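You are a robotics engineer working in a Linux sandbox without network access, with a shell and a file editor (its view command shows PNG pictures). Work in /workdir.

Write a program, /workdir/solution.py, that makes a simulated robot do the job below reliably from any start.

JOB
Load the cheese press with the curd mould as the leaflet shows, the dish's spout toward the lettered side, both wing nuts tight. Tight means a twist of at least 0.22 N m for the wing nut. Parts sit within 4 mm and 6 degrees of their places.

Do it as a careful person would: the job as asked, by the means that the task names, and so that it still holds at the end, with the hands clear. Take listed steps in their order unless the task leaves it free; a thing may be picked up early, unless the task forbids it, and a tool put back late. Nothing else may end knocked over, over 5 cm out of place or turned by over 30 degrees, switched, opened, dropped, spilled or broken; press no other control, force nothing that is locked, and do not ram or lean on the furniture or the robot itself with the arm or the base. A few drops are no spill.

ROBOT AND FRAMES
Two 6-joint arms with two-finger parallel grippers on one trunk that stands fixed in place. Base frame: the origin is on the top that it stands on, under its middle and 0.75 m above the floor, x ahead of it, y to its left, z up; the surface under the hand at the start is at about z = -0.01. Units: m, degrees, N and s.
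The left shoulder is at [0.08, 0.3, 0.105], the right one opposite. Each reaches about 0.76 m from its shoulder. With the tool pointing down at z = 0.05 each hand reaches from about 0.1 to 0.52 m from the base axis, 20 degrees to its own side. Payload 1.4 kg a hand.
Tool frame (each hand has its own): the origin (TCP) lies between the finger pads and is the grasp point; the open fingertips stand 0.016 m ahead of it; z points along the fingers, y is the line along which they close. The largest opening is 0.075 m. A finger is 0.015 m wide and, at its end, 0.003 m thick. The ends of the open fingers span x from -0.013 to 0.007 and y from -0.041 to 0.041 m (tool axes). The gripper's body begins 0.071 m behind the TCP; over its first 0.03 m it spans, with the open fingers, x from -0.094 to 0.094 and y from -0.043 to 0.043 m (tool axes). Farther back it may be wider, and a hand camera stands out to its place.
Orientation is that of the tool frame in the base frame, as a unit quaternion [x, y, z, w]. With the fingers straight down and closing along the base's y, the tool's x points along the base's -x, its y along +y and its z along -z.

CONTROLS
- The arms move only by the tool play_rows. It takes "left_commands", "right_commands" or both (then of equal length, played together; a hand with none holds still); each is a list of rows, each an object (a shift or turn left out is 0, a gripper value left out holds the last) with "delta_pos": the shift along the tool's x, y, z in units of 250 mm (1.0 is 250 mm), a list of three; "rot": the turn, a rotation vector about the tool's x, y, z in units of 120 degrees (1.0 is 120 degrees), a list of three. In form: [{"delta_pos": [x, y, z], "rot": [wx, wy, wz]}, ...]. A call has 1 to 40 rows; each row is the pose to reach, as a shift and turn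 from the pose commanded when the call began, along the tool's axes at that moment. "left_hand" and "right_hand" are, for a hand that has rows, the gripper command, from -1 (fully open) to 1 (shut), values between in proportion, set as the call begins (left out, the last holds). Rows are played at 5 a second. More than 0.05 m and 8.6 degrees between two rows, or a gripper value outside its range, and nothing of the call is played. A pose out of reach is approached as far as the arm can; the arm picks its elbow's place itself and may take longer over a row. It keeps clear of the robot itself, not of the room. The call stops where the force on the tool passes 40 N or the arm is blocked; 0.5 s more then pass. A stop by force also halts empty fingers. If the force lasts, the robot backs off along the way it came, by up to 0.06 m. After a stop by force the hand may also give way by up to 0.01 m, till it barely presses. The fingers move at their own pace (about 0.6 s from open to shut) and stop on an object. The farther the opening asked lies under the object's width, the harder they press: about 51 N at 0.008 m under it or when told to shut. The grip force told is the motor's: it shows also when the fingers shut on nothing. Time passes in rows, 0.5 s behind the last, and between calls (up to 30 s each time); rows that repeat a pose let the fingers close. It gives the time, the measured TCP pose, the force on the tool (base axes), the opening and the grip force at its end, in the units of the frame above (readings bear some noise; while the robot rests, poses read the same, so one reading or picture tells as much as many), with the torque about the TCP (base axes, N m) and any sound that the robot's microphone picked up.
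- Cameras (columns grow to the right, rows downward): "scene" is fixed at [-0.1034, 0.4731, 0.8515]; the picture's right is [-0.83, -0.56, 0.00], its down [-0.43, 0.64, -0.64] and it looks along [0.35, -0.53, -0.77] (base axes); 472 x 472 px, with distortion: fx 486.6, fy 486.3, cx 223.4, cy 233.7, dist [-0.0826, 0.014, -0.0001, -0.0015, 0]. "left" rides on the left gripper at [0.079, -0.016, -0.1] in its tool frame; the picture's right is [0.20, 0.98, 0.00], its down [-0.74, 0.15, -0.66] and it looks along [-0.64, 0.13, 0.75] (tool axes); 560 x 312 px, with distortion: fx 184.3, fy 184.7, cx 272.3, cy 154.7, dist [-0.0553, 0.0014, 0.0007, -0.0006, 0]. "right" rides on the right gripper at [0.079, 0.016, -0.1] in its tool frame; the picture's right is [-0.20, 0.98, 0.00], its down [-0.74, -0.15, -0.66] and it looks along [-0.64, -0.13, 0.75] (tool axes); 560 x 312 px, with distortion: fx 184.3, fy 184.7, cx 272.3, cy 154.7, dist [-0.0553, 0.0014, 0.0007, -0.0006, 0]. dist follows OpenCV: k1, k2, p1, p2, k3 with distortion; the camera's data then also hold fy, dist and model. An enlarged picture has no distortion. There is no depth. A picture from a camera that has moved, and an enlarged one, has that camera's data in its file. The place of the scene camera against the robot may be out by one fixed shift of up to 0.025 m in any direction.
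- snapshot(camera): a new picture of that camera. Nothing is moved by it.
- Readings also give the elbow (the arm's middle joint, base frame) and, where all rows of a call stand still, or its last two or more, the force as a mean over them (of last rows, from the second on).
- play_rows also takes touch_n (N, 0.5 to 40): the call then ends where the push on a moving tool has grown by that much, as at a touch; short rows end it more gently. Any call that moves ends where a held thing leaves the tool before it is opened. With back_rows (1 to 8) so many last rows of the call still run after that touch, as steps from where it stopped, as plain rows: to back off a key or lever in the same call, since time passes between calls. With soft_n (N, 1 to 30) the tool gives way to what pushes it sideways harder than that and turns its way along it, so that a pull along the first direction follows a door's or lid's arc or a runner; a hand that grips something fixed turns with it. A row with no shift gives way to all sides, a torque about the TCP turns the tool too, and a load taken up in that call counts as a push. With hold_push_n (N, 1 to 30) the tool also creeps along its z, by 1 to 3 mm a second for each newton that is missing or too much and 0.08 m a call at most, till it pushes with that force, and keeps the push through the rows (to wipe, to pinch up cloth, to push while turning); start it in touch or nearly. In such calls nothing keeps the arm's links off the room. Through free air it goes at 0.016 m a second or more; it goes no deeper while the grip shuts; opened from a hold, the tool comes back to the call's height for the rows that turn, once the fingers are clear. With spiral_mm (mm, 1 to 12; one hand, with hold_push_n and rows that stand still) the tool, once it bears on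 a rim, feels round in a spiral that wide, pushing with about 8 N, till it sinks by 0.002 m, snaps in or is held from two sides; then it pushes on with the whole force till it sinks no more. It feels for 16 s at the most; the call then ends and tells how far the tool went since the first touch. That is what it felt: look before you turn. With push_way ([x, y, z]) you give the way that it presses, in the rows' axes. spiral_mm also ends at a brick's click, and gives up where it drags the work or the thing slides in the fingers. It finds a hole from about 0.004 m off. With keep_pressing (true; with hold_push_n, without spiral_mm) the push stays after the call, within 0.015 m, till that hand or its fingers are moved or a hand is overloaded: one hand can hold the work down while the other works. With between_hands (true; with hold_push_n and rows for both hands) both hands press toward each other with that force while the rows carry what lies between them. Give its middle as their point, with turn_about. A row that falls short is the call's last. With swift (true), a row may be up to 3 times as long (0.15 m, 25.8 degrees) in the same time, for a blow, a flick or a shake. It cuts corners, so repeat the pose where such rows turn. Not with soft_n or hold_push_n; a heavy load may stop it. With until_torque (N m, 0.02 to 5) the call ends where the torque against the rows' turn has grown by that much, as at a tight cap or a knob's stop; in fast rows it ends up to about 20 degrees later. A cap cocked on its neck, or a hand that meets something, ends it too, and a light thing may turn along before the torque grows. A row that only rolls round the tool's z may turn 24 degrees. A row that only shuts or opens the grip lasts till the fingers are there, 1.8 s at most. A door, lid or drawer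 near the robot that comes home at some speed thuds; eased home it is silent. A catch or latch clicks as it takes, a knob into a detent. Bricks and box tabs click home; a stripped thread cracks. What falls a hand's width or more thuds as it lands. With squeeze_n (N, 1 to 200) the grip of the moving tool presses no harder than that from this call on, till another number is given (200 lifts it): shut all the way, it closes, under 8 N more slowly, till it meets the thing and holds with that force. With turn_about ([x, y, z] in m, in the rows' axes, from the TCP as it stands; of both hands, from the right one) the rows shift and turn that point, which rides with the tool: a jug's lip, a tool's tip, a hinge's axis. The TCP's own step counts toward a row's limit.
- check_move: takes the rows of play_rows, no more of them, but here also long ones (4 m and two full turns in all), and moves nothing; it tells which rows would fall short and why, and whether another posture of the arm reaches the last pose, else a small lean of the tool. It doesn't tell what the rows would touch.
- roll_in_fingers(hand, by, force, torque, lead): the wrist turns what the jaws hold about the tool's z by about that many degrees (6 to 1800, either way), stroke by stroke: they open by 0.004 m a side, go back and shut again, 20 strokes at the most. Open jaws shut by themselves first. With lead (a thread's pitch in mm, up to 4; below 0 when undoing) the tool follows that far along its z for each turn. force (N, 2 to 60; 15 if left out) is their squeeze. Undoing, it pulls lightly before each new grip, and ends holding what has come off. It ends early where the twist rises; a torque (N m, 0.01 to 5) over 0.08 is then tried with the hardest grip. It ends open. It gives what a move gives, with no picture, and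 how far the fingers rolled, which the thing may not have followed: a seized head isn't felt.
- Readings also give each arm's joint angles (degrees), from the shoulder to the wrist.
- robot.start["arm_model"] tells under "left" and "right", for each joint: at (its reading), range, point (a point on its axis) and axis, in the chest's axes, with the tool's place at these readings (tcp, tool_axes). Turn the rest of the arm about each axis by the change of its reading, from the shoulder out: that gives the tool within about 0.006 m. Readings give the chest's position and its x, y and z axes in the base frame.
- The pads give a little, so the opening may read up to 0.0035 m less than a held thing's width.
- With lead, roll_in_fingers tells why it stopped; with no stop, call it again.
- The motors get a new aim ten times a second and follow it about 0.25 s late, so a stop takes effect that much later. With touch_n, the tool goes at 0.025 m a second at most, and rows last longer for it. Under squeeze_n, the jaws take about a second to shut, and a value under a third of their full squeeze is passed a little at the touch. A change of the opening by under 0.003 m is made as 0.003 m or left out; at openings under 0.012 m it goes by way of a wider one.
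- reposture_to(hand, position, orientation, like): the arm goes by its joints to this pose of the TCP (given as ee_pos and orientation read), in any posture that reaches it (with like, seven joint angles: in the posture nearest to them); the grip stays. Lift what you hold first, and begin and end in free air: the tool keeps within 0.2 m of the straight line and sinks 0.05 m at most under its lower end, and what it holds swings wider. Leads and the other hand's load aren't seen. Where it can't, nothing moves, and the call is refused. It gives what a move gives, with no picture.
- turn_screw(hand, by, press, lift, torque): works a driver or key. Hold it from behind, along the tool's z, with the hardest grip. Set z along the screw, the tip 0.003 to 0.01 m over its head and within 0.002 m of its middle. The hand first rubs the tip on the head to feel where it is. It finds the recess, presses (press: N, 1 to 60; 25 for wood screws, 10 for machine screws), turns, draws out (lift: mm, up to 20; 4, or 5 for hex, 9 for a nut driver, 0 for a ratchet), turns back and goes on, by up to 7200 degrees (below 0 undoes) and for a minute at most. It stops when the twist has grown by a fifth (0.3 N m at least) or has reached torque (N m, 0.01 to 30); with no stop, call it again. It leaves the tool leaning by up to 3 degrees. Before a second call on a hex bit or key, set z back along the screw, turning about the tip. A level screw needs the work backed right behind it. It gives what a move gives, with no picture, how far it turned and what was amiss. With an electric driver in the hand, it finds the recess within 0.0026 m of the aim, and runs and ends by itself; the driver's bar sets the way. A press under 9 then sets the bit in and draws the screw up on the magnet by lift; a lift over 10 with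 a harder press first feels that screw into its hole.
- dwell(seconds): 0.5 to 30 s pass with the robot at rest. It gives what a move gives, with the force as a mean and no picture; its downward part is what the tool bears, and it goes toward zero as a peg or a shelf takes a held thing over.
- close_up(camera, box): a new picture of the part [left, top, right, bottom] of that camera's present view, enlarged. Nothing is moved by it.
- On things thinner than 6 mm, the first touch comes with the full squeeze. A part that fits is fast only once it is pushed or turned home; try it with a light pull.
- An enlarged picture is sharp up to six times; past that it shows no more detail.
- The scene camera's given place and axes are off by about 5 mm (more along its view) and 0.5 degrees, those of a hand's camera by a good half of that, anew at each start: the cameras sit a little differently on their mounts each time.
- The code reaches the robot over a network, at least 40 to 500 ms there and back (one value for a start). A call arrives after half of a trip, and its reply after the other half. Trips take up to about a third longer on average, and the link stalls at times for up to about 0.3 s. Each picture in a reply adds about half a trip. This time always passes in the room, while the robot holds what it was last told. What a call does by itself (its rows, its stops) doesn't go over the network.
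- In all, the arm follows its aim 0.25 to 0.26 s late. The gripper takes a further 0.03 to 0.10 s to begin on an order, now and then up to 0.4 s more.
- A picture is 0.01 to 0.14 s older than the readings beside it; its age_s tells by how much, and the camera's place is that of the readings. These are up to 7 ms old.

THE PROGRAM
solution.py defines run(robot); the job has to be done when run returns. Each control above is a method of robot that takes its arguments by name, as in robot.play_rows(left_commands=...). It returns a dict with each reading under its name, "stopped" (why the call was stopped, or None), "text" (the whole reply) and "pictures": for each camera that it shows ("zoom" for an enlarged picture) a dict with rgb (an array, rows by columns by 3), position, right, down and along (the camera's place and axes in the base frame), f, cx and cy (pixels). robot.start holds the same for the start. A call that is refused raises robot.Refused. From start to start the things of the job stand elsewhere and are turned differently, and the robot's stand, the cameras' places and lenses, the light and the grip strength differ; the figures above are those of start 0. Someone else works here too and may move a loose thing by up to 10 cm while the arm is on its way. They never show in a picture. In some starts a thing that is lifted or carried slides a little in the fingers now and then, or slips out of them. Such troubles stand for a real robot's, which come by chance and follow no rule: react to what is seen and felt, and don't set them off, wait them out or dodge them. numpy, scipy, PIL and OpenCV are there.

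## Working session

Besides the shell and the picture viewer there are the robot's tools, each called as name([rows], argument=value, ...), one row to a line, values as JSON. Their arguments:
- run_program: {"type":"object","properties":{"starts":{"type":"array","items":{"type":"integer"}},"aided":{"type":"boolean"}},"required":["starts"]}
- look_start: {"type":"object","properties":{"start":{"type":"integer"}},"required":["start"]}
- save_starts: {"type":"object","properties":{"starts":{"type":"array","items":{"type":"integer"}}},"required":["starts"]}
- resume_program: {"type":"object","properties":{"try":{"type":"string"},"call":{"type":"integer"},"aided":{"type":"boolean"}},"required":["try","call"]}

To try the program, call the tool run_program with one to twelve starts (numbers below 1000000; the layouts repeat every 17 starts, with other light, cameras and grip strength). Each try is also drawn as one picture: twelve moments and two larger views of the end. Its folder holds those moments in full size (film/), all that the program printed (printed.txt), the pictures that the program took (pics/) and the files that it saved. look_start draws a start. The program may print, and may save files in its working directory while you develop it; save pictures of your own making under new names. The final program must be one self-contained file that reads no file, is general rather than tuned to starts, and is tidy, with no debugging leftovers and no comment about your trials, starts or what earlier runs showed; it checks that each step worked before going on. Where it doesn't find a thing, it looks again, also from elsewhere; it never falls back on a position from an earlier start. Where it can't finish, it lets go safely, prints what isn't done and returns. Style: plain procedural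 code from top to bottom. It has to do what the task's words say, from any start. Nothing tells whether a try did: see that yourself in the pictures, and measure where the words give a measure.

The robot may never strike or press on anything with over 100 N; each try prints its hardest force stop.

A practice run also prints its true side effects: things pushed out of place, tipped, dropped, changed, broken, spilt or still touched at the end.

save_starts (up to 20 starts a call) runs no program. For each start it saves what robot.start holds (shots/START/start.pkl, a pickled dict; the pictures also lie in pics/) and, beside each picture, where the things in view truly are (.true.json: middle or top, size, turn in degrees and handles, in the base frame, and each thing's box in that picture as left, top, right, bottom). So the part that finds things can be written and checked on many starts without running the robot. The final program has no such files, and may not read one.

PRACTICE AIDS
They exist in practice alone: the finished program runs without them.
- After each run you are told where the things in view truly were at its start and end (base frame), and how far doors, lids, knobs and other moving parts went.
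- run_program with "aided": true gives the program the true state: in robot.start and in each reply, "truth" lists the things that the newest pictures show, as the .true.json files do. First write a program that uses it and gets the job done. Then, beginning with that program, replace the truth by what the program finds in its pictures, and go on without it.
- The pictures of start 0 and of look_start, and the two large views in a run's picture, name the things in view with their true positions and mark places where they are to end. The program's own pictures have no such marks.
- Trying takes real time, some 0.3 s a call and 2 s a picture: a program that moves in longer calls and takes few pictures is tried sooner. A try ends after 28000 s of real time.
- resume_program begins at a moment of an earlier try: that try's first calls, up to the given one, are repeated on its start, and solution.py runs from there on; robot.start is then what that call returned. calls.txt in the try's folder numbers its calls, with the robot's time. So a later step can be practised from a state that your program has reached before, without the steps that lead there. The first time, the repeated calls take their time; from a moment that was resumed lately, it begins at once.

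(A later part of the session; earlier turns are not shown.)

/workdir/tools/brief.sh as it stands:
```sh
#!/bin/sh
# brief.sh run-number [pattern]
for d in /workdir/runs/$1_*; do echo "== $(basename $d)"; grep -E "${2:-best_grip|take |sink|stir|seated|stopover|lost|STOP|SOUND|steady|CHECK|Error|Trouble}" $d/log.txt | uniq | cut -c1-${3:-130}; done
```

```bash
cd /workdir && tools/brief.sh 024 "TROUBLE|forget|STOP|SOUND|CHECKPOINT|ALL DONE|screw_down|Error|start_thread" 170
```

```text
== 024_start1
[  25.0] TROUBLE the dish does not sit right
[ 176.7] CHECKPOINT dish call 68
[ 176.7] TROUBLE the mould does not sit right
[ 247.4] CHECKPOINT mould call 100
[ 247.4] TROUBLE the follower does not sit right
[ 386.8] CHECKPOINT follower call 153
[ 386.8] TROUBLE the block does not sit right
[ 481.3] CHECKPOINT block call 192
[ 481.3] TROUBLE the bar does not sit right
[ 649.5] CHECKPOINT bar call 250
[ 649.5] TROUBLE the first nut does not sit right
[ 797.5] TROUBLE the right arm was held up
[ 807.6]   note STOP stopped in row 7 (right hand): the force on the tool passed its limit at 40 N (the readings are from after the stop); the commanded pose is now the m
[ 808.6] TROUBLE the right arm was held up
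[ 818.9] TROUBLE the right arm was held up
[ 829.2] TROUBLE the right arm was held up
[ 839.4] TROUBLE the right arm was held up
[ 908.8] TROUBLE the right arm was held up
[ 979.2] TROUBLE the right arm was held up
[ 989.1] TROUBLE the right arm was held up
    bring(robot,name,start_thread,reach_nut)
== 024_start10
[  24.4] TROUBLE the dish does not sit right
[ 285.5] CHECKPOINT dish call 96
[ 285.5] TROUBLE the mould does not sit right
[ 356.5] CHECKPOINT mould call 128
[ 356.5] TROUBLE the follower does not sit right
[ 457.1] CHECKPOINT follower call 164
[ 457.1] TROUBLE the block does not sit right
[ 547.1] CHECKPOINT block call 202
[ 547.1] TROUBLE the bar does not sit right
[ 656.9] CHECKPOINT bar call 247
[ 656.9] TROUBLE the first nut does not sit right
[ 852.1] start_thread None
[ 858.6] CHECKPOINT first nut on call 309
[1189.9] screw_down first nut False 1981
[1189.9] CHECKPOINT first nut call 416
[1189.9] TROUBLE the second nut does not sit right
[1316.3] start_thread None
[1322.7] CHECKPOINT second nut on call 463
[1600.8]  note STOP stopped in row 18 (right hand): the torque grew by the amount asked; the commanded pose is now the measured one | time: 1600.8 left_ee_pos: [-0.1544, 
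[1610.5] screw_down second nut True 1908
[1610.5] CHECKPOINT second nut call 563
[1624.8]  note STOP stopped in row 8 (right hand): the torque grew by the amount asked; the commanded pose is now the measured one | time: 1624.8 left_ee_pos: [-0.1537, 0
[1646.8] screw_down second nut True 53
[1694.1]  note STOP stopped in row 8 (left hand): the torque grew by the amount asked; the commanded pose is now the measured one | time: 1694.1 left_ee_pos: [0.3045, 0.0
[1732.0]  note STOP stopped in row 8 (left hand): the torque grew by the amount asked; the commanded pose is now the measured one | time: 1732.0 left_ee_pos: [0.3043, 0.0
[1759.8]  note STOP stopped in row 8 (left hand): the torque grew by the amount asked; the commanded pose is now the measured one | time: 1759.8 left_ee_pos: [0.3038, 0.0
[1794.3]  note STOP stopped in row 8 (left hand): the torque grew by the amount asked; the commanded pose is now the measured one | time: 1794.3 left_ee_pos: [0.3037, 0.0
[1802.0] screw_down first nut True -2
[1852.2]  note STOP stopped in row 9 (right hand): the torque grew by the amount asked; the commanded pose is now the measured one | time: 1852.2 left_ee_pos: [-0.1577, 0
[1876.8] screw_down second nut True 72
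[1922.5]  note STOP stopped in row 9 (left hand): the torque grew by the amount asked; the commanded pose is now the measured one | time: 1922.5 left_ee_pos: [0.3039, 0.0
[1942.5] screw_down first nut True 51
[1981.7]  note STOP stopped in row 8 (right hand): the torque grew by the amount asked; the commanded pose is now the measured one | time: 1981.7 left_ee_pos: [-0.166, 0.
[1989.9] screw_down second nut True 15
[2031.8]  note STOP stopped in row 9 (left hand): the torque grew by the amount asked; the commanded pose is now the measured one | time: 2031.8 left_ee_pos: [0.3044, 0.0
[2085.3] screw_down first nut True 25
[2085.3] ALL DONE
== 024_start11
[  50.1] TROUBLE the dish does not sit right
[ 151.9] CHECKPOINT dish call 59
[ 151.9] TROUBLE the mould does not sit right
[ 240.9] CHECKPOINT mould call 98
[ 240.9] TROUBLE the follower does not sit right
[ 369.5] CHECKPOINT follower call 141
[ 369.5] TROUBLE the block does not sit right
[ 470.3] CHECKPOINT block call 185
[ 470.3] TROUBLE the bar does not sit right
[ 629.1] CHECKPOINT bar call 245
[ 629.1] TROUBLE the first nut does not sit right
[ 676.1] TROUBLE the left arm was stopped
[ 683.5] TROUBLE the left arm was stopped
[ 690.8] TROUBLE the left arm was stopped
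[ 698.3] TROUBLE the left arm was stopped
[ 705.7] TROUBLE the left arm was stopped
[ 713.3] TROUBLE the left arm was stopped
[ 721.0] TROUBLE the left arm was stopped
[ 728.6] TROUBLE the left arm was stopped
[ 736.2] TROUBLE the left arm was stopped
[ 743.9] TROUBLE the left arm was stopped
[ 751.5] TROUBLE the left arm was stopped
[ 758.9] TROUBLE the left arm was stopped
    bring(robot,name,start_thread,reach_nut)
== 024_start12
[  76.5] TROUBLE the dish does not sit right
[ 149.2] CHECKPOINT dish call 72
[ 149.2] TROUBLE the mould does not sit right
[ 178.9]  note STOP stopped in row 4 (left hand): the held thing left the tool; the commanded pose is now the measured one | time: 178.9 left_ee_pos: [0.3891, 0.3237, 0.1
[ 179.7] TROUBLE the left arm was stopped
[ 179.7] forget mould
[ 284.1] CHECKPOINT mould call 130
[ 284.1] TROUBLE the follower does not sit right
[ 357.7] TROUBLE the right arm was stopped
[ 466.8] CHECKPOINT follower call 195
[ 466.8] TROUBLE the block does not sit right
[ 579.7] CHECKPOINT block call 243
[ 579.7] TROUBLE the bar does not sit right
[ 677.5] CHECKPOINT bar call 284
[ 677.5] TROUBLE the first nut does not sit right
[ 793.8] start_thread None
[ 800.7] CHECKPOINT first nut on call 332
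[1055.8] screw_down first nut False 1978
[1055.8] CHECKPOINT first nut call 427
[1055.8] TROUBLE the second nut does not sit right
[1161.0] start_thread None
[1167.1] CHECKPOINT second nut on call 467
[1476.7]  note STOP stopped in row 14 (right hand): the torque grew by the amount asked; the commanded pose is now the measured one | time: 1476.7 left_ee_pos: [-0.1594, 
[1486.6] screw_down second nut True 1908
[1486.6] CHECKPOINT second nut call 579
[1498.5]  note STOP stopped in row 8 (right hand): the torque grew by the amount asked; the commanded pose is now the measured one | time: 1498.5 left_ee_pos: [-0.1593, 0
[1507.1] screw_down second nut True 15
[1553.9]  note STOP stopped in row 8 (left hand): the torque grew by the amount asked; the commanded pose is now the measured one | time: 1553.9 left_ee_pos: [0.2961, 0.1
[1560.6] screw_down first nut True 7
[1607.7]  note STOP stopped in row 8 (right hand): the torque grew by the amount asked; the commanded pose is now the measured one | time: 1607.7 left_ee_pos: [-0.151, 0.
[1616.2] screw_down second nut True 21
[1616.2] ALL DONE
== 024_start14
[  24.2] TROUBLE the dish does not sit right
[  93.3] CHECKPOINT dish call 45
[  93.3] TROUBLE the mould does not sit right
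[ 161.3] CHECKPOINT mould call 77
[ 161.3] TROUBLE the follower does not sit right
[ 300.8] CHECKPOINT follower call 126
[ 300.8] TROUBLE the block does not sit right
[ 389.2] CHECKPOINT block call 168
[ 389.2] TROUBLE the bar does not sit right
[ 492.0] CHECKPOINT bar call 210
[ 492.0] TROUBLE the first nut does not sit right
[ 614.9] start_thread None
[ 620.5] CHECKPOINT first nut on call 251
[ 927.2] screw_down first nut False 1978
[ 927.2] CHECKPOINT first nut call 355
[ 927.2] TROUBLE the second nut does not sit right
[1109.0] start_thread None
[1115.7] CHECKPOINT second nut on call 422
[1393.9]  note STOP stopped in row 14 (right hand): the torque grew by the amount asked; the commanded pose is now the measured one | time: 1393.9 left_ee_pos: [-0.1585, 
[1404.0] screw_down second nut True 1909
[1404.0] CHECKPOINT second nut call 526
[1421.2]  note STOP stopped in row 8 (right hand): the torque grew by the amount asked; the commanded pose is now the measured one | time: 1421.2 left_ee_pos: [-0.1581, 0
[1439.4] screw_down second nut True 51
[1485.8]  note STOP stopped in row 8 (left hand): the torque grew by the amount asked; the commanded pose is now the measured one | time: 1485.8 left_ee_pos: [0.3118, 0.1
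[1551.0]  note STOP stopped in row 1 (left hand): the torque grew by the amount asked; the commanded pose is now the measured one | time: 1551.0 left_ee_pos: [0.3067, 0.1
[1556.3] screw_down first nut True 28
[1603.2]  note STOP stopped in row 9 (right hand): the torque grew by the amount asked; the commanded pose is now the measured one | time: 1603.2 left_ee_pos: [-0.1588, 0
[1620.7] screw_down second nut True 49
[1666.5]  note STOP stopped in row 2 (left hand): the torque grew by the amount asked; the commanded pose is now the measured one | time: 1666.5 left_ee_pos: [0.3086, 0.1
[1671.5] screw_down first nut True -2
[1717.6]  note STOP stopped in row 9 (right hand): the torque grew by the amount asked; the commanded pose is now the measured one | time: 1717.6 left_ee_pos: [-0.153, 0.
[1736.1] screw_down second nut True 53
[1772.1]  note STOP stopped in row 8 (left hand): the torque grew by the amount asked; the commanded pose is now the measured one | time: 1772.1 left_ee_pos: [0.3097, 0.1
[1778.7] screw_down first nut True 5
[1824.8]  note STOP stopped in row 9 (right hand): the torque grew by the amount asked; the commanded pose is now the measured one | time: 1824.8 left_ee_pos: [-0.1564, 0
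[1843.1] screw_down second nut True 54
[1883.9]  note STOP stopped in row 8 (left hand): the torque grew by the amount asked; the commanded pose is now the measured one | time: 1883.9 left_ee_pos: [0.3094, 0.1
[1889.2] screw_down first nut True 7
[1889.2] TROUBLE the nuts do not get tight
== 024_start16
[  92.7] TROUBLE the dish does not sit right
[ 189.7] CHECKPOINT dish call 71
[ 189.7] TROUBLE the mould does not sit right
[ 270.3] CHECKPOINT mould call 110
[ 270.3] TROUBLE the follower does not sit right
[ 398.8] CHECKPOINT follower call 157
[ 398.8] TROUBLE the block does not sit right
[ 438.6]   note STOP stopped in row 9 (left hand): the held thing left the tool; the commanded pose is now the measured one | time: 438.6 left_ee_pos: [0.1219, 0.0231, 0.
[ 449.8]  forget block
[ 515.4]  forget block
[ 519.2]  forget block
[ 614.1]  forget block
[ 709.1]  forget block
[ 804.0]  forget block
[ 899.5]  forget block
[ 968.7]  forget block
[1076.2]  forget block
[1079.9]  forget block
[1144.1]  forget block
== 024_start2
[  23.7] TROUBLE the dish does not sit right
[ 108.2] CHECKPOINT dish call 50
[ 108.2] TROUBLE the mould does not sit right
[ 208.2] CHECKPOINT mould call 98
[ 208.2] TROUBLE the follower does not sit right
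[ 342.6] CHECKPOINT follower call 146
[ 342.6] TROUBLE the block does not sit right
[ 421.9] CHECKPOINT block call 184
[ 421.9] TROUBLE the bar does not sit right
[ 576.5] CHECKPOINT bar call 237
[ 576.5] TROUBLE the first nut does not sit right
[ 668.7] start_thread None
[ 675.0] CHECKPOINT first nut on call 279
[ 941.4] screw_down first nut False 1979
[ 941.4] CHECKPOINT first nut call 375
[ 941.4] TROUBLE the second nut does not sit right
[1072.5] start_thread None
[1078.8] CHECKPOINT second nut on call 428
[1420.2]  note STOP stopped in row 21 (right hand): the torque grew by the amount asked; the commanded pose is now the measured one | time: 1420.2 left_ee_pos: [-0.158, 0
[1428.0] screw_down second nut True 1915
[1428.0] CHECKPOINT second nut call 546
[1441.5]  note STOP stopped in row 9 (right hand): the torque grew by the amount asked; the commanded pose is now the measured one | time: 1441.5 left_ee_pos: [-0.1579, 0
[1447.7] screw_down second nut True 17
[1494.1]  note STOP stopped in row 9 (left hand): the torque grew by the amount asked; the commanded pose is now the measured one | time: 1494.1 left_ee_pos: [0.3032, 0.1
[1511.5] screw_down first nut True 51
[1556.7]  note STOP stopped in row 9 (right hand): the torque grew by the amount asked; the commanded pose is now the measured one | time: 1556.7 left_ee_pos: [-0.1552, 0
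[1563.0] screw_down second nut True 17
[1602.9]  note STOP stopped in row 8 (left hand): the torque grew by the amount asked; the commanded pose is now the measured one | time: 1602.9 left_ee_pos: [0.3035, 0.1
[1607.9] screw_down first nut True 8
[1607.9] ALL DONE
== 024_start4
[  23.2] TROUBLE the dish does not sit right
[ 108.7] CHECKPOINT dish call 47
[ 108.7] TROUBLE the mould does not sit right
[ 171.7] CHECKPOINT mould call 78
[ 171.7] TROUBLE the follower does not sit right
[ 298.5] CHECKPOINT follower call 130
[ 298.5] TROUBLE the block does not sit right
[ 368.0] CHECKPOINT block call 166
[ 368.0] TROUBLE the bar does not sit right
[ 379.5]  forget bar
[ 489.4] CHECKPOINT bar call 222
[ 489.4] TROUBLE the first nut does not sit right
[ 581.3] start_thread None
[ 587.8] CHECKPOINT first nut on call 261
[ 863.6] screw_down first nut False 1981
[ 863.6] CHECKPOINT first nut call 360
[ 863.6] TROUBLE the second nut does not sit right
[ 961.5] start_thread None
[ 968.0] CHECKPOINT second nut on call 398
[1247.6]  note STOP stopped in row 19 (right hand): the torque grew by the amount asked; the commanded pose is now the measured one | time: 1247.6 left_ee_pos: [-0.1597, 
[1256.8] screw_down second nut True 1909
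[1256.8] CHECKPOINT second nut call 499
[1270.8]  note STOP stopped in row 9 (right hand): the torque grew by the amount asked; the commanded pose is now the measured one | time: 1270.8 left_ee_pos: [-0.1594, 0
[1291.2] screw_down second nut True 56
[1313.1]  note STOP stopped in row 8 (right hand): the torque grew by the amount asked; the commanded pose is now the measured one | time: 1313.1 left_ee_pos: [-0.1592, 0
[1344.5]  note STOP stopped in row 8 (right hand): the torque grew by the amount asked; the commanded pose is now the measured one | time: 1344.5 left_ee_pos: [-0.1591, 0
[1363.7] screw_down first nut True 43
[1377.8]  note STOP stopped in row 9 (right hand): the torque grew by the amount asked; the commanded pose is now the measured one | time: 1377.8 left_ee_pos: [-0.1591, 0
[1399.5] screw_down second nut True 65
[1416.4]  note STOP stopped in row 9 (right hand): the torque grew by the amount asked; the commanded pose is now the measured one | time: 1416.4 left_ee_pos: [-0.1591, 0
[1435.7] screw_down first nut True 54
[1449.4]  note STOP stopped in row 9 (right hand): the torque grew by the amount asked; the commanded pose is now the measured one | time: 1449.4 left_ee_pos: [-0.1591, 0
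[1469.8] screw_down second nut True 56
[1487.1]  note STOP stopped in row 9 (right hand): the torque grew by the amount asked; the commanded pose is now the measured one | time: 1487.1 left_ee_pos: [-0.1591, 0
[1506.7] screw_down first nut True 53
[1520.6]  note STOP stopped in row 9 (right hand): the torque grew by the amount asked; the commanded pose is now the measured one | time: 1520.6 left_ee_pos: [-0.1591, 0
[1539.5] screw_down second nut True 57
[1556.9]  note STOP stopped in row 9 (right hand): the torque grew by the amount asked; the commanded pose is now the measured one | time: 1556.9 left_ee_pos: [-0.1591, 0
[1576.0] screw_down first nut True 53
[1576.0] TROUBLE the nuts do not get tight
== 024_start5
[  23.5] TROUBLE the dish does not sit right
[  92.2] CHECKPOINT dish call 45
[  92.2] TROUBLE the mould does not sit right
[ 169.1] CHECKPOINT mould call 83
[ 169.1] TROUBLE the follower does not sit right
[ 221.1] CHECKPOINT follower call 113
[ 221.1] TROUBLE the block does not sit right
[ 292.2] CHECKPOINT block call 151
[ 292.2] TROUBLE the bar does not sit right
[ 314.0]  forget bar
[ 541.8] CHECKPOINT bar call 242
[ 541.8] TROUBLE the first nut does not sit right
[ 707.6] start_thread None
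[ 713.5] CHECKPOINT first nut on call 314
[1027.8] screw_down first nut False 1981
[1027.8] CHECKPOINT first nut call 424
[1027.8] TROUBLE the second nut does not sit right
[1142.8] TROUBLE the left arm was stopped
[1417.8] start_thread None
[1425.3] CHECKPOINT second nut on call 595
[1600.2]  note STOP stopped in row 19 (left hand): the force on the tool passed its limit at 40 N (the readings are from after the stop); the commanded pose is now the me
[1725.4] screw_down second nut False 1978
[1725.4] CHECKPOINT second nut call 714
[1737.2]  note STOP stopped in row 9 (left hand): the torque grew by the amount asked; the commanded pose is now the measured one | time: 1737.2 left_ee_pos: [0.2678, 0.2
[1766.7]  note STOP stopped in row 9 (left hand): the torque grew by the amount asked; the commanded pose is now the measured one | time: 1766.7 left_ee_pos: [0.2663, 0.2
[1795.2]  note STOP stopped in row 8 (left hand): the torque grew by the amount asked; the commanded pose is now the measured one | time: 1795.2 left_ee_pos: [0.2676, 0.2
[1823.5]  note STOP stopped in row 9 (left hand): the torque grew by the amount asked; the commanded pose is now the measured one | time: 1823.5 left_ee_pos: [0.268, 0.22
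[1847.3]  note STOP stopped in row 8 (left hand): the torque grew by the amount asked; the commanded pose is now the measured one | time: 1847.3 left_ee_pos: [0.267, 0.22
[1871.2]  note STOP stopped in row 8 (left hand): the torque grew by the amount asked; the commanded pose is now the measured one | time: 1871.2 left_ee_pos: [0.2671, 0.2
[1899.7]  note STOP stopped in row 9 (left hand): the torque grew by the amount asked; the commanded pose is now the measured one | time: 1899.7 left_ee_pos: [0.267, 0.22
[1923.9]  note STOP stopped in row 9 (left hand): the torque grew by the amount asked; the commanded pose is now the measured one | time: 1923.9 left_ee_pos: [0.2673, 0.2
[1947.7]  note STOP stopped in row 9 (left hand): the torque grew by the amount asked; the commanded pose is now the measured one | time: 1947.7 left_ee_pos: [0.2672, 0.2
[1971.6]  note STOP stopped in row 9 (left hand): the torque grew by the amount asked; the commanded pose is now the measured one | time: 1971.6 left_ee_pos: [0.2675, 0.2
[1978.1] screw_down second nut True 24
[1998.7]  note STOP stopped in row 9 (left hand): the torque grew by the amount asked; the commanded pose is now the measured one | time: 1998.7 left_ee_pos: [0.288, 0.40
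[2019.3] screw_down first nut True 14
[2035.2]  note STOP stopped in row 8 (left hand): the torque grew by the amount asked; the commanded pose is now the measured one | time: 2035.2 left_ee_pos: [0.2681, 0.2
[2064.3]  note STOP stopped in row 9 (left hand): the torque grew by the amount asked; the commanded pose is now the measured one | time: 2064.3 left_ee_pos: [0.2673, 0.2
[2082.3] screw_down second nut True 41
[2082.3] ALL DONE
== 024_start7
[  22.0] TROUBLE the dish does not sit right
[ 186.2] CHECKPOINT dish call 64
[ 186.2] TROUBLE the mould does not sit right
[ 284.2] CHECKPOINT mould call 101
[ 284.2] TROUBLE the follower does not sit right
[ 379.3] CHECKPOINT follower call 145
[ 379.3] TROUBLE the block does not sit right
[ 703.0] CHECKPOINT block call 287
[ 703.0] TROUBLE the bar does not sit right
[ 814.5] CHECKPOINT bar call 328
[ 814.5] TROUBLE the first nut does not sit right
[ 953.9] start_thread None
[ 959.8] CHECKPOINT first nut on call 372
[1260.7] screw_down first nut False 1975
[1260.7] CHECKPOINT first nut call 474
[1260.7] TROUBLE the second nut does not sit right
[1445.5] start_thread None
[1451.6] CHECKPOINT second nut on call 553
[1723.3]  note STOP stopped in row 13 (right hand): the torque grew by the amount asked; the commanded pose is now the measured one | time: 1723.3 left_ee_pos: [-0.1611, 
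[1732.6] screw_down second nut True 1895
[1732.6] CHECKPOINT second nut call 654
[1749.9]  note STOP stopped in row 9 (right hand): the torque grew by the amount asked; the commanded pose is now the measured one | time: 1749.9 left_ee_pos: [-0.1607, 0
[1770.4] screw_down second nut True 56
[1815.7]  note STOP stopped in row 9 (left hand): the torque grew by the amount asked; the commanded pose is now the measured one | time: 1815.7 left_ee_pos: [0.3012, -0.
[1866.7] screw_down first nut True 32
[1915.4]  note STOP stopped in row 8 (right hand): the torque grew by the amount asked; the commanded pose is now the measured one | time: 1915.4 left_ee_pos: [-0.1677, 0
[1935.2] screw_down second nut True 61
[1979.2]  note STOP stopped in row 9 (left hand): the torque grew by the amount asked; the commanded pose is now the measured one | time: 1979.2 left_ee_pos: [0.3001, -0.
[1998.2] screw_down first nut True 53
[2040.8]  note STOP stopped in row 9 (right hand): the torque grew by the amount asked; the commanded pose is now the measured one | time: 2040.8 left_ee_pos: [-0.1713, 0
[2062.5] screw_down second nut True 66
[2108.1]  note STOP stopped in row 9 (left hand): the torque grew by the amount asked; the commanded pose is now the measured one | time: 2108.1 left_ee_pos: [0.3002, -0.
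[2127.5] screw_down first nut True 51
[2169.8]  note STOP stopped in row 8 (right hand): the torque grew by the amount asked; the commanded pose is now the measured one | time: 2169.8 left_ee_pos: [-0.1688, 0
[2191.0] screw_down second nut True 62
[2225.1]  note STOP stopped in row 9 (left hand): the torque grew by the amount asked; the commanded pose is now the measured one | time: 2225.1 left_ee_pos: [0.3004, -0.
[2243.1] screw_down first nut True 47
[2243.1] TROUBLE the nuts do not get tight
== 024_start8
[  63.9] TROUBLE the dish does not sit right
[ 183.1] CHECKPOINT dish call 67
[ 183.1] TROUBLE the mould does not sit right
[ 280.6] CHECKPOINT mould call 106
[ 280.6] TROUBLE the follower does not sit right
[ 391.4] CHECKPOINT follower call 143
[ 391.4] TROUBLE the block does not sit right
[ 523.9] CHECKPOINT block call 187
[ 523.9] TROUBLE the bar does not sit right
[1057.5] CHECKPOINT bar call 362
[1057.5] TROUBLE the first nut does not sit right
[1210.3] start_thread None
[1216.7] CHECKPOINT first nut on call 412
[1519.4] screw_down first nut False 1981
[1519.4] CHECKPOINT first nut call 513
[1519.4] TROUBLE the second nut does not sit right
[1649.5] start_thread None
[1655.9] CHECKPOINT second nut on call 561
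[1983.0] screw_down second nut False 1976
[1983.0] CHECKPOINT second nut call 665
[1997.0]  note STOP stopped in row 9 (right hand): the torque grew by the amount asked; the commanded pose is now the measured one | time: 1997.0 left_ee_pos: [-0.0017, 0
[2004.8] screw_down second nut True 25
[2050.8]  note STOP stopped in row 9 (left hand): the torque grew by the amount asked; the commanded pose is now the measured one | time: 2050.8 left_ee_pos: [0.3029, 0.1
[2093.9] screw_down first nut True 4
[2144.5]  note STOP stopped in row 8 (right hand): the torque grew by the amount asked; the commanded pose is now the measured one | time: 2144.5 left_ee_pos: [0.0002, 0.
[2157.1] screw_down second nut True 27
[2157.1] ALL DONE
== 024_start9
[  22.2] TROUBLE the dish does not sit right
[ 117.6] CHECKPOINT dish call 51
[ 117.6] TROUBLE the mould does not sit right
[ 184.1] CHECKPOINT mould call 83
[ 184.1] TROUBLE the follower does not sit right
[ 290.6] CHECKPOINT follower call 133
[ 290.6] TROUBLE the block does not sit right
[ 441.4] CHECKPOINT block call 190
[ 441.4] TROUBLE the bar does not sit right
[ 512.7] CHECKPOINT bar call 226
[ 512.7] TROUBLE the first nut does not sit right
[ 638.9] start_thread None
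[ 644.5] CHECKPOINT first nut on call 268
[ 911.1] screw_down first nut False 1981
[ 911.1] CHECKPOINT first nut call 367
[ 911.1] TROUBLE the second nut does not sit right
[1028.1] start_thread None
[1055.1] CHECKPOINT second nut on call 416
[1472.0] screw_down second nut True 1943
[1472.0] CHECKPOINT second nut call 582
[1487.2]  note STOP stopped in row 9 (left hand): the torque grew by the amount asked; the commanded pose is now the measured one | time: 1487.2 left_ee_pos: [0.3081, 0.0
[1495.7] screw_down second nut True 17
[1512.5]  note STOP stopped in row 9 (left hand): the torque grew by the amount asked; the commanded pose is now the measured one | time: 1512.5 left_ee_pos: [0.2836, 0.2
[1534.5]  note STOP stopped in row 9 (left hand): the torque grew by the amount asked; the commanded pose is now the measured one | time: 1534.5 left_ee_pos: [0.2829, 0.2
[1540.9] screw_down first nut True 8
[1554.7]  note STOP stopped in row 9 (left hand): the torque grew by the amount asked; the commanded pose is now the measured one | time: 1554.7 left_ee_pos: [0.3079, 0.0
[1577.1] screw_down second nut True 6
[1577.1] ALL DONE
```

```bash
cd /workdir && awk -F'[][]' '$2>1240' runs/024_start4/log.txt | grep -vE "fit_part|fit_press|observe|travel" | cut -c1-190 | head -120
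```

```text
[1240.3]  settle right off 0.6 [ 0.3 -0.5 -0.3 -0.3  0.1  0.2]
[1247.6]  note STOP stopped in row 19 (right hand): the torque grew by the amount asked; the commanded pose is now the measured one | time: 1247.6 left_ee_pos: [-0.1597, 0.5586, 0.2275] left
[1248.5]  steady stopped in row 19 (right hand): the torque grew by the amount asked; the commanded pose is now the measured one
[1249.6] ## step 95.5 92.8 F[ 2. -2.  2.] M[0.01 0.16 0.45] o13.9
[1250.9] ## step 99.5 96.4 F[-1. -2. -0.] M[0.02 0.35 0.49] o13.9
[1252.2] ## step 103.5 100.7 F[-4. -1. -1.] M[-0.08 -0.25  0.54] o13.9
[1253.6] ## step 107.5 104.6 F[-3. -4.  0.] M[0.25 0.03 0.59] o13.9
[1253.6] ## stroke 60..-44 d38 slip 9 -> 1909 F[-3. -4.  0.] M[0.25 0.03 0.59] o13.9
[1255.1]  jaws right 0.060 -> 0.0604 0N call 499
[1256.8]  glide right True miss [-2.   0.8  0.1 -0.1 -0.1  0.2] F[-3. -2. -3.]
[1256.8] screw_down second nut True 1909
[1256.8] CHECKPOINT second nut call 499
[1256.8]  best_stroke right b-20 mid 350 half 60
[1256.8]  best_stroke right b-20 mid 350 half 60
[1258.2]  jaws right 0.060 -> 0.0604 0N call 501
[1262.2]   sight_press True [-0.  -0.2 -0.5 -0.8 -0.  -0.9]
[1262.2]  on_rod True [  0.1 -95.  161.8] y-35.4 t0.0 [(163.0, 0, 0.158), (-29.0, 0, 0.158)]
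[1267.4]  glide right True miss [-0.1  0.3 -0.1 -0.1 -0.1  0.5] F[ 4. -2.  2.]
[1267.4]  on_rod True [  0.  -95.  161.7] y-35.3 t0.1 [(163.0, 0, 0.158), (-29.0, 0, 0.158)]
[1267.4]  settle right off 1.4 [-1.3 -0.6 -0.  -0.2  0.2  0.4]
[1270.8]  note STOP stopped in row 9 (right hand): the torque grew by the amount asked; the commanded pose is now the measured one | time: 1270.8 left_ee_pos: [-0.1594, 0.5587, 0.2273] left_
[1271.7]  steady stopped in row 9 (right hand): the torque grew by the amount asked; the commanded pose is now the measured one
[1272.8] ## step 11.6 9.1 F[ 0. -0.  2.] M[-0.02  0.11  0.42] o13.9
[1274.2] ## step 15.6 12.6 F[-0. -2.  4.] M[0.05 0.02 0.5 ] o14.2
[1275.5] ## step 19.6 16.8 F[-0. -2.  3.] M[-0.01  0.06  0.46] o14.5
[1276.8] ## step 23.6 21.2 F[-2. -3.  0.] M[-0.02 -0.04  0.39] o14.5
[1278.1] ## step 27.6 25.5 F[-3. -1. -0.] M[ 0.01 -0.02  0.32] o14.9
[1279.4] ## step 31.6 29.9 F[-3. -2. -0.] M[-0.01 -0.03  0.25] o14.9
[1280.8] ## step 35.6 34.4 F[-4. -1.  0.] M[ 0.03 -0.04  0.14] o14.9
[1281.9] ## step 39.6 38.7 F[-3. -2.  0.] M[ 0.05 -0.06  0.13] o14.5
[1283.0] ## step 43.6 43.2 F[-4. -1.  0.] M[ 0.05 -0.05  0.05] o14.2
[1284.1] ## step 47.6 47.2 F[-4. -2. -1.] M[ 0.01 -0.08  0.04] o13.9
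[1285.3] ## step 51.6 50.7 F[-4. -1. -1.] M[ 0.06 -0.07  0.15] o13.9
[1286.4] ## step 55.6 52.9 F[-3. -1. -0.] M[-0.06 -0.08  0.42] o13.9
[1287.8] ## step 59.6 56.3 F[-4. -3.  0.] M[ 0.28 -0.2   0.58] o13.9
[1287.8] ## stroke 13..-43 d-32 slip 0 -> 56 F[-4. -3.  0.] M[ 0.28 -0.2   0.58] o13.9
[1289.5]  jaws right 0.060 -> 0.0604 0N call 523
[1291.2]  glide right True miss [-0.8  0.3  0.7 -0.1 -0.5 -0. ] F[-3.  0. -4.]
[1291.2] screw_down second nut True 56
[1291.2]  best_stroke right b-25 mid 30 half 60
[1291.2]  best_stroke right b-25 mid 30 half 60
[1292.6]  jaws right 0.060 -> 0.0604 0N call 525
[1299.4]   sight_press True [ 0.4 -0.2 -0.6 -0.7  1.2 -0.1]
[1299.4]  on_rod True [  0.   95.1 162.9] y156.8 t0.2 [(163.0, 0, 0.158), (-30.0, 0, 0.158)]
[1304.9]  glide right True miss [-0.5  1.2 -0.3  0.3  0.   0. ] F[3. 2. 3.]
[1304.9]  on_rod True [  0.   95.  162.9] y156.5 t0.1 [(163.0, 0, 0.158), (-30.0, 0, 0.158)]
[1310.3]  settle right off 1.3 [-1.1 -0.5 -0.8  0.2  0.2 -0.1]
[1313.1]  note STOP stopped in row 8 (right hand): the torque grew by the amount asked; the commanded pose is now the measured one | time: 1313.1 left_ee_pos: [-0.1592, 0.5589, 0.2273] left_
[1314.0]  steady stopped in row 8 (right hand): the torque grew by the amount asked; the commanded pose is now the measured one
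[1315.1] ## step 9.7 7.5 F[3. 2. 3.] M[0.02 0.18 0.43] o13.9
[1316.4] ## step 13.7 11.3 F[-1. -4.  0.] M[0.05 0.04 0.41] o14.2
[1317.7] ## step 17.7 15.6 F[-2. -4. -0.] M[ 0.1  -0.02  0.44] o14.5
[1319.0] ## step 21.7 20.0 F[-1. -4.  0.] M[0.11 0.02 0.33] o14.9
[1320.4] ## step 25.7 24.0 F[-2. -3. -0.] M[0.07 0.04 0.29] o14.9
[1321.7] ## step 29.7 28.7 F[-4. -4.  0.] M[0.15 0.   0.2 ] o14.9
[1322.8] ## step 33.7 32.9 F[-3. -3.  1.] M[0.09 0.05 0.14] o14.5
[1323.9] ## step 37.7 37.4 F[-3. -4. -1.] M[ 0.14 -0.02  0.09] o14.5
[1325.0] ## step 41.7 41.8 F[-2. -4. -0.] M[0.15 0.   0.05] o14.2
[1326.2] ## step 45.7 45.5 F[-2. -4. -0.] M[ 0.15 -0.01  0.13] o13.9
[1326.2] ## stroke -15..-61 d-32 slip -0 -> 46 F[-2. -4. -0.] M[ 0.15 -0.01  0.13] o13.9
[1332.1]  on_rod True [  0.   95.  162.7] y162.7 t0.0 [(169.0, 0, 0.158), (-30.0, 0, 0.158)]
[1336.2]  on_rod True [  0.   95.  162.7] y163.1 t0.0 [(169.0, 0, 0.158), (-30.0, 0, 0.158)]
[1341.8]  settle right off 1.5 [ 1.4  0.3  0.  -0.1  0.   0.1]
[1344.5]  note STOP stopped in row 8 (right hand): the torque grew by the amount asked; the commanded pose is now the measured one | time: 1344.5 left_ee_pos: [-0.1591, 0.5589, 0.2273] left_
[1345.4]  steady stopped in row 8 (right hand): the torque grew by the amount asked; the commanded pose is now the measured one
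[1346.5] ## step 7.9 5.8 F[-3. -1.  1.] M[ 0.03 -0.01  0.48] o13.9
[1347.9] ## step 11.9 9.4 F[-2. -3.  0.] M[0.03 0.01 0.47] o14.2
[1349.3] ## step 15.9 13.7 F[-2. -4. -1.] M[0.1  0.04 0.43] o14.5
[1350.7] ## step 19.9 18.2 F[-1. -3. -0.] M[ 0.04 -0.01  0.4 ] o14.9
[1352.0] ## step 23.9 22.4 F[-1. -4.  0.] M[0.01 0.03 0.29] o14.9
[1353.3] ## step 27.9 26.5 F[-2. -3.  0.] M[ 0.05 -0.02  0.25] o14.9
[1354.7] ## step 31.9 31.2 F[-2. -4.  1.] M[0.08 0.   0.15] o14.9
[1355.8] ## step 35.9 35.5 F[-2. -4. -0.] M[0.11 0.   0.1 ] o14.5
[1356.9] ## step 39.9 39.9 F[-2. -4.  0.] M[ 0.03 -0.01  0.06] o14.2
[1358.0] ## step 43.9 43.9 F[-2. -5.  0.] M[0.06 0.03 0.11] o13.9
[1359.1] ## step 47.9 46.8 F[-2. -4.  0.] M[0.05 0.03 0.26] o13.9
[1360.2] ## step 51.9 49.4 F[ 0. -5.  0.] M[0.13 0.25 0.56] o13.9
[1360.2] ## stroke -9..-58 d-32 slip 0 -> 43 F[ 0. -5.  0.] M[0.13 0.25 0.56] o13.9
[1362.0]  jaws right 0.060 -> 0.0601 0N call 564
[1363.7]  glide right True miss [-0.1 -0.6  0.1  1.4 -1.8 -0.2] F[ 0.  0. -2.]
[1363.7] screw_down first nut True 43
[1363.7]  best_stroke right b-20 mid 350 half 60
[1363.7]  best_stroke right b-20 mid 350 half 60
[1365.1]  jaws right 0.060 -> 0.0601 0N call 566
[1369.3]   sight_press True [ 0.  -0.  -0.6 -0.9 -0.1 -0.7]
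[1369.3]  on_rod True [  0.1 -95.  161.8] y-36.1 t0.1 [(175.0, 0, 0.158), (-30.0, 0, 0.158)]
[1374.6]  glide right True miss [ 1.2 -0.8 -0.4 -0.  -0.1 -0.1] F[ 4. -0.  4.]
[1374.6]  on_rod True [  0.  -95.  161.7] y-36.2 t0.1 [(175.0, 0, 0.158), (-30.0, 0, 0.158)]
[1374.6]  settle right off 1.1 [-0.4 -0.9 -0.4 -0.1  0.2 -0.2]
[1377.8]  note STOP stopped in row 9 (right hand): the torque grew by the amount asked; the commanded pose is now the measured one | time: 1377.8 left_ee_pos: [-0.1591, 0.5589, 0.2273] left_
[1378.7]  steady stopped in row 9 (right hand): the torque grew by the amount asked; the commanded pose is now the measured one
[1379.8] ## step 15.3 13.0 F[-1. -0.  2.] M[0.04 0.04 0.41] o13.9
[1381.2] ## step 19.3 16.2 F[-4. -1.  0.] M[0.05 0.03 0.51] o13.9
[1382.5] ## step 23.3 20.6 F[-4.  0. -0.] M[ 0.03 -0.03  0.45] o14.2
[1383.8] ## step 27.3 24.6 F[-3. -2. -0.] M[-0.01 -0.04  0.41] o14.5
[1385.1] ## step 31.3 29.2 F[-3. -2.  0.] M[ 0.08 -0.07  0.35] o14.9
[1386.4] ## step 35.3 33.2 F[-3. -1. -0.] M[ 0.   -0.07  0.29] o14.9
[1387.8] ## step 39.3 37.7 F[-3. -2. -1.] M[ 0.01 -0.04  0.24] o14.9
[1389.1] ## step 43.3 42.1 F[-4. -1. -0.] M[ 0.01 -0.03  0.16] o14.5
[1390.2] ## step 47.3 46.8 F[-3. -2. -0.] M[ 0.09 -0.08  0.09] o14.5
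[1391.3] ## step 51.3 50.8 F[-3. -0. -0.] M[ 0.01 -0.05  0.06] o14.2
[1392.5] ## step 55.3 54.8 F[-4. -1.  0.] M[ 0.13 -0.06  0.09] o13.9
[1393.7] ## step 59.3 57.5 F[-2. -2.  1.] M[0.19 0.02 0.34] o13.9
[1395.0] ## step 63.3 60.3 F[-4. -2. -0.] M[ 0.16 -0.12  0.51] o13.9
[1396.3] ## step 67.3 64.9 F[-4. -1.  0.] M[ 0.   -0.28  0.56] o13.9
[1396.3] ## stroke 12..-53 d-32 slip -0 -> 65 F[-4. -1.  0.] M[ 0.   -0.28  0.56] o13.9
[1397.8]  jaws right 0.060 -> 0.0597 0N call 589
[1399.5]  glide right True miss [-1.1 -1.3  1.  -0.4 -3.4 -0.2] F[-0.  1. -2.]
[1399.5] screw_down second nut True 65
[1399.5]  best_stroke right b-25 mid 30 half 60
[1399.5]  best_stroke right b-25 mid 30 half 60
[1400.9]  jaws right 0.060 -> 0.0597 0N call 591
[1407.9]   sight_press True [ 0.3 -0.2 -0.5 -0.8  1.1 -0.2]
[1407.9]  on_rod True [  0.   95.1 162.8] y168.1 t0.2 [(175.0, 0, 0.158), (-39.0, 0, 0.158)]
[1413.0]  glide right True miss [ 0.3  0.9  0.6  0.2 -0.1 -0.2] F[4. 0. 3.]
[1413.0]  on_rod True [  0.   95.  162.8] y167.8 t0.1 [(175.0, 0, 0.158), (-39.0, 0, 0.158)]
[1413.0]  settle right off 1.4 [-1.1  0.8  0.5  0.1  0.1 -0.1]
[1416.4]  note STOP stopped in row 9 (right hand): the torque grew by the amount asked; the commanded pose is now the measured one | time: 1416.4 left_ee_pos: [-0.1591, 0.5589, 0.2273] left_
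[1417.4]  steady stopped in row 9 (right hand): the torque grew by the amount asked; the commanded pose is now the measured one
[1418.5] ## step 12.3 10.0 F[3. 2. 4.] M[-0.13  0.08  0.38] o14.2
```

```bash
cd /workdir && awk -F'[][]' '$2>1725 && $2<1850' runs/024_start5/log.txt | grep -vE "fit_part|fit_press|observe|travel|steady|glide|settle" | cut -c1-150; echo; awk -F'[][]' '$2>1680 && $2<1810' runs/024_start10/log.txt | grep -vE "fit_part|fit_press|observe|travel|steady|glide|settle" | cut -c1-150
```

```text
[1725.4] screw_down second nut False 1978
[1725.4] CHECKPOINT second nut call 714
[1725.4]  best_stroke left b-20 mid 340 half 60
[1725.4]  best_stroke left b-20 mid 340 half 60
[1726.6]  jaws left 0.060 -> 0.0602 0N call 716
[1729.3]   sight_press True [ 0.3 -0.2 -1.3 -1.4 -1.4  1.1]
[1729.3]  on_rod True [  0.1 -95.1 161.7] y-51.2 t0.1 [(123.0, 0, 0.155), (-42.0, 0, 0.156)]
[1733.8]  on_rod True [ -0.  -95.  161.7] y-51.3 t0.2 [(123.0, 0, 0.155), (-42.0, 0, 0.156)]
[1737.2]  note STOP stopped in row 9 (left hand): the torque grew by the amount asked; the commanded pose is now the measured one | time: 1737.2 left_
[1739.0] ## step 17.6 14.9 F[-2.  0.  7.] M[ 0.02 -0.06  0.44] o13.7
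[1740.2] ## step 21.6 18.5 F[-1. -1.  6.] M[ 0.02 -0.05  0.49] o14.0
[1741.4] ## step 25.6 22.3 F[-4. -1. -0.] M[ 0.07 -0.11  0.52] o14.0
[1742.6] ## step 29.6 26.5 F[-4. -1.  0.] M[ 0.07 -0.06  0.51] o14.3
[1743.8] ## step 33.6 31.1 F[-4. -0.  0.] M[ 0.07 -0.07  0.39] o14.6
[1745.0] ## step 37.6 35.5 F[-3. -1. -0.] M[ 0.09 -0.11  0.36] o14.6
[1746.2] ## step 41.6 40.4 F[-3.  0.  1.] M[ 0.04 -0.12  0.3 ] o14.6
[1747.2] ## step 45.6 44.1 F[-3. -1. -2.] M[-0.01 -0.12  0.22] o14.6
[1748.4] ## step 49.6 48.6 F[-4. -2. -1.] M[ 0.03 -0.12  0.15] o14.6
[1749.4] ## step 53.6 52.7 F[-3. -0. -2.] M[ 0.04 -0.11  0.05] o14.3
[1749.4] ## stroke -7..-59 d-31 slip -0 -> 53 F[-3. -0. -2.] M[ 0.04 -0.11  0.05] o14.3
[1754.6]  on_rod True [ -0.  -95.  161.5] y-59.6 t0.1 [(113.0, 0, 0.155), (-42.0, 0, 0.156)]
[1758.7]  on_rod True [  0.  -95.  161.5] y-60.2 t0.1 [(113.0, 0, 0.155), (-42.0, 0, 0.156)]
[1766.7]  note STOP stopped in row 9 (left hand): the torque grew by the amount asked; the commanded pose is now the measured one | time: 1766.7 left_
[1768.6] ## step 12.6 10.2 F[ 2. -3.  1.] M[0.13 0.03 0.43] o13.7
[1769.8] ## step 16.6 13.5 F[-4. -1.  0.] M[ 0.13 -0.1   0.53] o14.0
[1771.0] ## step 20.6 17.4 F[-4. -1.  1.] M[ 0.04 -0.03  0.49] o14.3
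[1772.2] ## step 24.6 22.1 F[-4. -0. -1.] M[ 0.09 -0.05  0.48] o14.3
[1773.4] ## step 28.6 26.1 F[-4. -1.  0.] M[ 0.05 -0.06  0.39] o14.6
[1774.5] ## step 32.6 30.9 F[-4. -2. -0.] M[ 0.08 -0.14  0.33] o14.6
[1775.8] ## step 36.6 35.5 F[-3.  2. -0.] M[ 0.05 -0.06  0.25] o14.6
[1776.8] ## step 40.6 39.6 F[-3. -1.  0.] M[ 0.09 -0.1   0.17] o14.6
[1777.8] ## step 44.6 43.9 F[-4.  1. -0.] M[ 0.02 -0.05  0.14] o14.6
[1777.8] ## stroke -14..-58 d-33 slip -1 -> 53 F[-4.  1. -0.] M[ 0.02 -0.05  0.14] o14.6
[1783.2]  on_rod True [ -0.  -95.  161.3] y-60.3 t0.1 [(112.0, 0, 0.155), (-42.0, 0, 0.156)]
[1787.2]  on_rod True [ -0.  -95.  161.3] y-61.3 t0.1 [(112.0, 0, 0.155), (-42.0, 0, 0.156)]
[1795.2]  note STOP stopped in row 8 (left hand): the torque grew by the amount asked; the commanded pose is now the measured one | time: 1795.2 left_
[1797.0] ## step 11.1 9.1 F[-1.  1.  6.] M[-0.01 -0.05  0.45] o13.7
[1798.3] ## step 15.1 12.2 F[-1. -1.  3.] M[ 0.07 -0.09  0.53] o14.0
[1799.5] ## step 19.1 16.6 F[-2. -0. -1.] M[ 0.04 -0.05  0.52] o14.0
[1800.7] ## step 23.1 20.3 F[-3. -1.  0.] M[-0.01 -0.05  0.46] o14.3
[1801.9] ## step 27.1 24.7 F[-3. -1. -1.] M[ 0.04 -0.07  0.44] o14.6
[1803.1] ## step 31.1 29.3 F[-3. -1. -0.] M[ 0.07 -0.08  0.35] o14.6
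[1804.3] ## step 35.1 34.0 F[-3.  0.  0.] M[-0.01 -0.01  0.3 ] o14.6
[1805.3] ## step 39.1 38.2 F[-3. -1. -0.] M[ 0.04 -0.08  0.19] o14.6
[1806.3] ## step 43.1 42.7 F[-3.  0.  0.] M[0.   0.01 0.13] o14.6
[1806.3] ## stroke -15..-58 d-33 slip -1 -> 53 F[-3.  0.  0.] M[0.   0.01 0.13] o14.6
[1811.5]  on_rod True [ -0.  -95.  161.2] y-60.4 t0.1 [(113.0, 0, 0.155), (-42.0, 0, 0.156)]
[1815.5]  on_rod True [  0.  -95.  161.1] y-61.0 t0.1 [(113.0, 0, 0.155), (-42.0, 0, 0.156)]
[1823.5]  note STOP stopped in row 9 (left hand): the torque grew by the amount asked; the commanded pose is now the measured one | time: 1823.5 left_
[1825.3] ## step 10.8 8.7 F[-1.  0.  7.] M[-0.05 -0.03  0.41] o13.7
[1826.5] ## step 14.8 11.6 F[-4. -0.  6.] M[ 0.01 -0.08  0.52] o14.0
[1827.6] ## step 18.8 16.1 F[-3. -0.  2.] M[ 0.02 -0.08  0.55] o14.0
[1828.8] ## step 22.8 20.0 F[-3. -2.  1.] M[ 0.   -0.05  0.48] o14.3
[1830.2] ## step 26.8 24.8 F[-3. -1.  1.] M[ 0.02 -0.09  0.41] o14.6
[1831.4] ## step 30.8 28.9 F[-3. -1.  4.] M[ 0.07 -0.14  0.31] o14.6
[1832.6] ## step 34.8 33.6 F[-3.  2.  0.] M[ 0.04 -0.08  0.26] o14.6
[1833.6] ## step 38.8 38.0 F[-4. -1. -0.] M[ 0.02 -0.06  0.19] o14.6
[1834.6] ## step 42.8 42.4 F[-3.  0. -0.] M[ 0.05 -0.08  0.13] o14.6
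[1834.6] ## stroke -15..-58 d-32 slip -1 -> 52 F[-3.  0. -0.] M[ 0.05 -0.08  0.13] o14.6
[1840.0]  on_rod True [ -0.  -95.  160.9] y-60.6 t0.0 [(113.0, 0, 0.155), (-42.0, 0, 0.156)]
[1844.0]  on_rod True [  0.  -95.  160.9] y-61.0 t0.1 [(113.0, 0, 0.155), (-42.0, 0, 0.156)]
[1847.3]  note STOP stopped in row 8 (left hand): the torque grew by the amount asked; the commanded pose is now the measured one | time: 1847.3 left_
[1849.1] ## step 13.2 10.8 F[-3.  1.  3.] M[ 0.04 -0.11  0.48] o14.0

[1694.1]  note STOP stopped in row 8 (left hand): the torque grew by the amount asked; the commanded pose is now the measured one | time: 1694.1 left_
[1696.3] ## step 7.8 4.9 F[-0. -4. -2.] M[ 0.14 -0.18  0.5 ] o14.0
[1697.6] ## step 11.8 8.9 F[ -5.   1. -10.] M[ 0.1  -0.17  0.52] o14.3
[1699.0] ## step 15.8 13.3 F[-6.  2. -9.] M[ 0.13 -0.15  0.47] o14.6
[1700.4] ## step 19.8 17.2 F[ -6.   1. -10.] M[ 0.06 -0.14  0.38] o14.7
[1701.8] ## step 23.8 21.9 F[-5.  1. -9.] M[ 0.08 -0.2   0.35] o14.9
[1703.2] ## step 27.8 26.1 F[ -6.   1. -10.] M[ 0.02 -0.16  0.29] o14.9
[1704.5] ## step 31.8 30.4 F[ -6.   2. -10.] M[ 0.06 -0.15  0.2 ] o14.7
[1705.9] ## step 35.8 34.7 F[ -7.   2. -10.] M[ 0.05 -0.21  0.11] o14.5
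[1707.1] ## step 39.8 39.2 F[ -7.   2. -10.] M[ 0.05 -0.18  0.08] o14.3
[1707.1] ## stroke -22..-61 d-32 slip -0 -> 39 F[ -7.   2. -10.] M[ 0.05 -0.18  0.08] o14.3
[1712.5]  on_rod True [ -0.   95.  160.7] y87.5 t0.2 [(83.0, 0, 0.154), (25.0, 0, 0.154)]
[1717.1]  on_rod True [  0.   95.  160.6] y87.0 t0.2 [(83.0, 0, 0.154), (25.0, 0, 0.154)]
[1732.0]  note STOP stopped in row 8 (left hand): the torque grew by the amount asked; the commanded pose is now the measured one | time: 1732.0 left_
[1734.1] ## step 8.6 5.6 F[-1. -1.  7.] M[ 0.03 -0.04  0.5 ] o13.9
[1735.5] ## step 12.6 9.3 F[-6.  2. -1.] M[ 0.02 -0.08  0.52] o14.0
[1736.9] ## step 16.6 14.0 F[-5.  2.  0.] M[ 0.03 -0.05  0.47] o14.4
[1738.3] ## step 20.6 17.9 F[-5.  2.  0.] M[ 0.04 -0.08  0.41] o14.6
[1739.7] ## step 24.6 22.5 F[-3.  2. -1.] M[ 0.04 -0.1   0.38] o14.7
[1741.0] ## step 28.6 26.9 F[-4.  1.  0.] M[ 0.03 -0.14  0.33] o14.9
[1742.4] ## step 32.6 31.4 F[-6.  2. -1.] M[ 0.03 -0.13  0.29] o14.7
[1743.6] ## step 36.6 35.4 F[-4.  2.  0.] M[ 0.04 -0.05  0.17] o14.6
[1744.8] ## step 40.6 39.7 F[-5.  2.  2.] M[-0.02 -0.13  0.11] o14.4
[1746.0] ## step 44.6 44.4 F[-5.  1.  0.] M[ 0.05 -0.06  0.08] o14.0
[1746.0] ## stroke -14..-58 d-33 slip -0 -> 37 F[-5.  1.  0.] M[ 0.05 -0.06  0.08] o14.0
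[1751.8]  on_rod True [  0.   95.  160.4] y92.5 t0.1 [(89.0, 0, 0.154), (25.0, 0, 0.154)]
[1756.1]  on_rod True [  0.   95.  160.3] y92.5 t0.1 [(89.0, 0, 0.154), (25.0, 0, 0.154)]
[1759.8]  note STOP stopped in row 8 (left hand): the torque grew by the amount asked; the commanded pose is now the measured one | time: 1759.8 left_
[1761.9] ## step 12.9 10.3 F[-2. -0.  4.] M[ 0.08 -0.09  0.51] o13.9
[1763.3] ## step 16.9 13.8 F[-5.  1. -1.] M[ 0.01 -0.02  0.53] o14.0
[1764.8] ## step 20.9 17.9 F[-5.  2.  0.] M[ 0.03 -0.04  0.5 ] o14.3
[1766.2] ## step 24.9 22.3 F[-4.  2. -0.] M[ 0.06 -0.07  0.44] o14.5
[1767.5] ## step 28.9 26.8 F[-5.  2. -0.] M[ 0.04 -0.09  0.39] o14.7
[1768.9] ## step 32.9 31.2 F[-5.  2. -0.] M[ 0.03 -0.09  0.32] o14.9
[1770.3] ## step 36.9 35.3 F[-5.  3. -0.] M[-0.01 -0.1   0.25] o14.7
[1771.7] ## step 40.9 39.8 F[-5.  2.  0.] M[ 0.05 -0.11  0.17] o14.6
[1772.8] ## step 44.9 44.1 F[-4.  2. -2.] M[ 0.03 -0.11  0.13] o14.4
[1774.0] ## step 48.9 48.5 F[-4.  3.  0.] M[-0.03 -0.09  0.04] o14.1
[1775.2] ## step 52.9 52.3 F[-5.  3.  1.] M[ 0.01 -0.07  0.08] o13.9
[1775.2] ## stroke -8..-61 d-33 slip -0 -> 39 F[-5.  3.  1.] M[ 0.01 -0.07  0.08] o13.9
[1781.2]  on_rod True [ -0.   95.  160.2] y92.4 t0.1 [(89.0, 0, 0.154), (25.0, 0, 0.154)]
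[1785.8]  on_rod True [  0.   95.  160.1] y92.5 t0.1 [(89.0, 0, 0.154), (25.0, 0, 0.154)]
[1794.3]  note STOP stopped in row 8 (left hand): the torque grew by the amount asked; the commanded pose is now the measured one | time: 1794.3 left_
[1796.5] ## step 10.6 8.0 F[-4.  3. -2.] M[ 0.01 -0.01  0.44] o13.8
[1797.9] ## step 14.6 11.6 F[-4.  2. -4.] M[-0.01  0.01  0.56] o14.0
[1797.9] ## stroke -9..-20 d-32 slip 0 -> -2 F[-4.  2. -4.] M[-0.01  0.01  0.56] o14.0
[1799.7]  jaws left 0.060 -> 0.0597 0N call 658
[1802.0] screw_down first nut True -2
[1802.0]  best_stroke right b-20 mid 30 half 60
[1802.0]  best_stroke right b-20 mid 30 half 60
[1803.4]  jaws right 0.060 -> 0.0597 0N call 660
```

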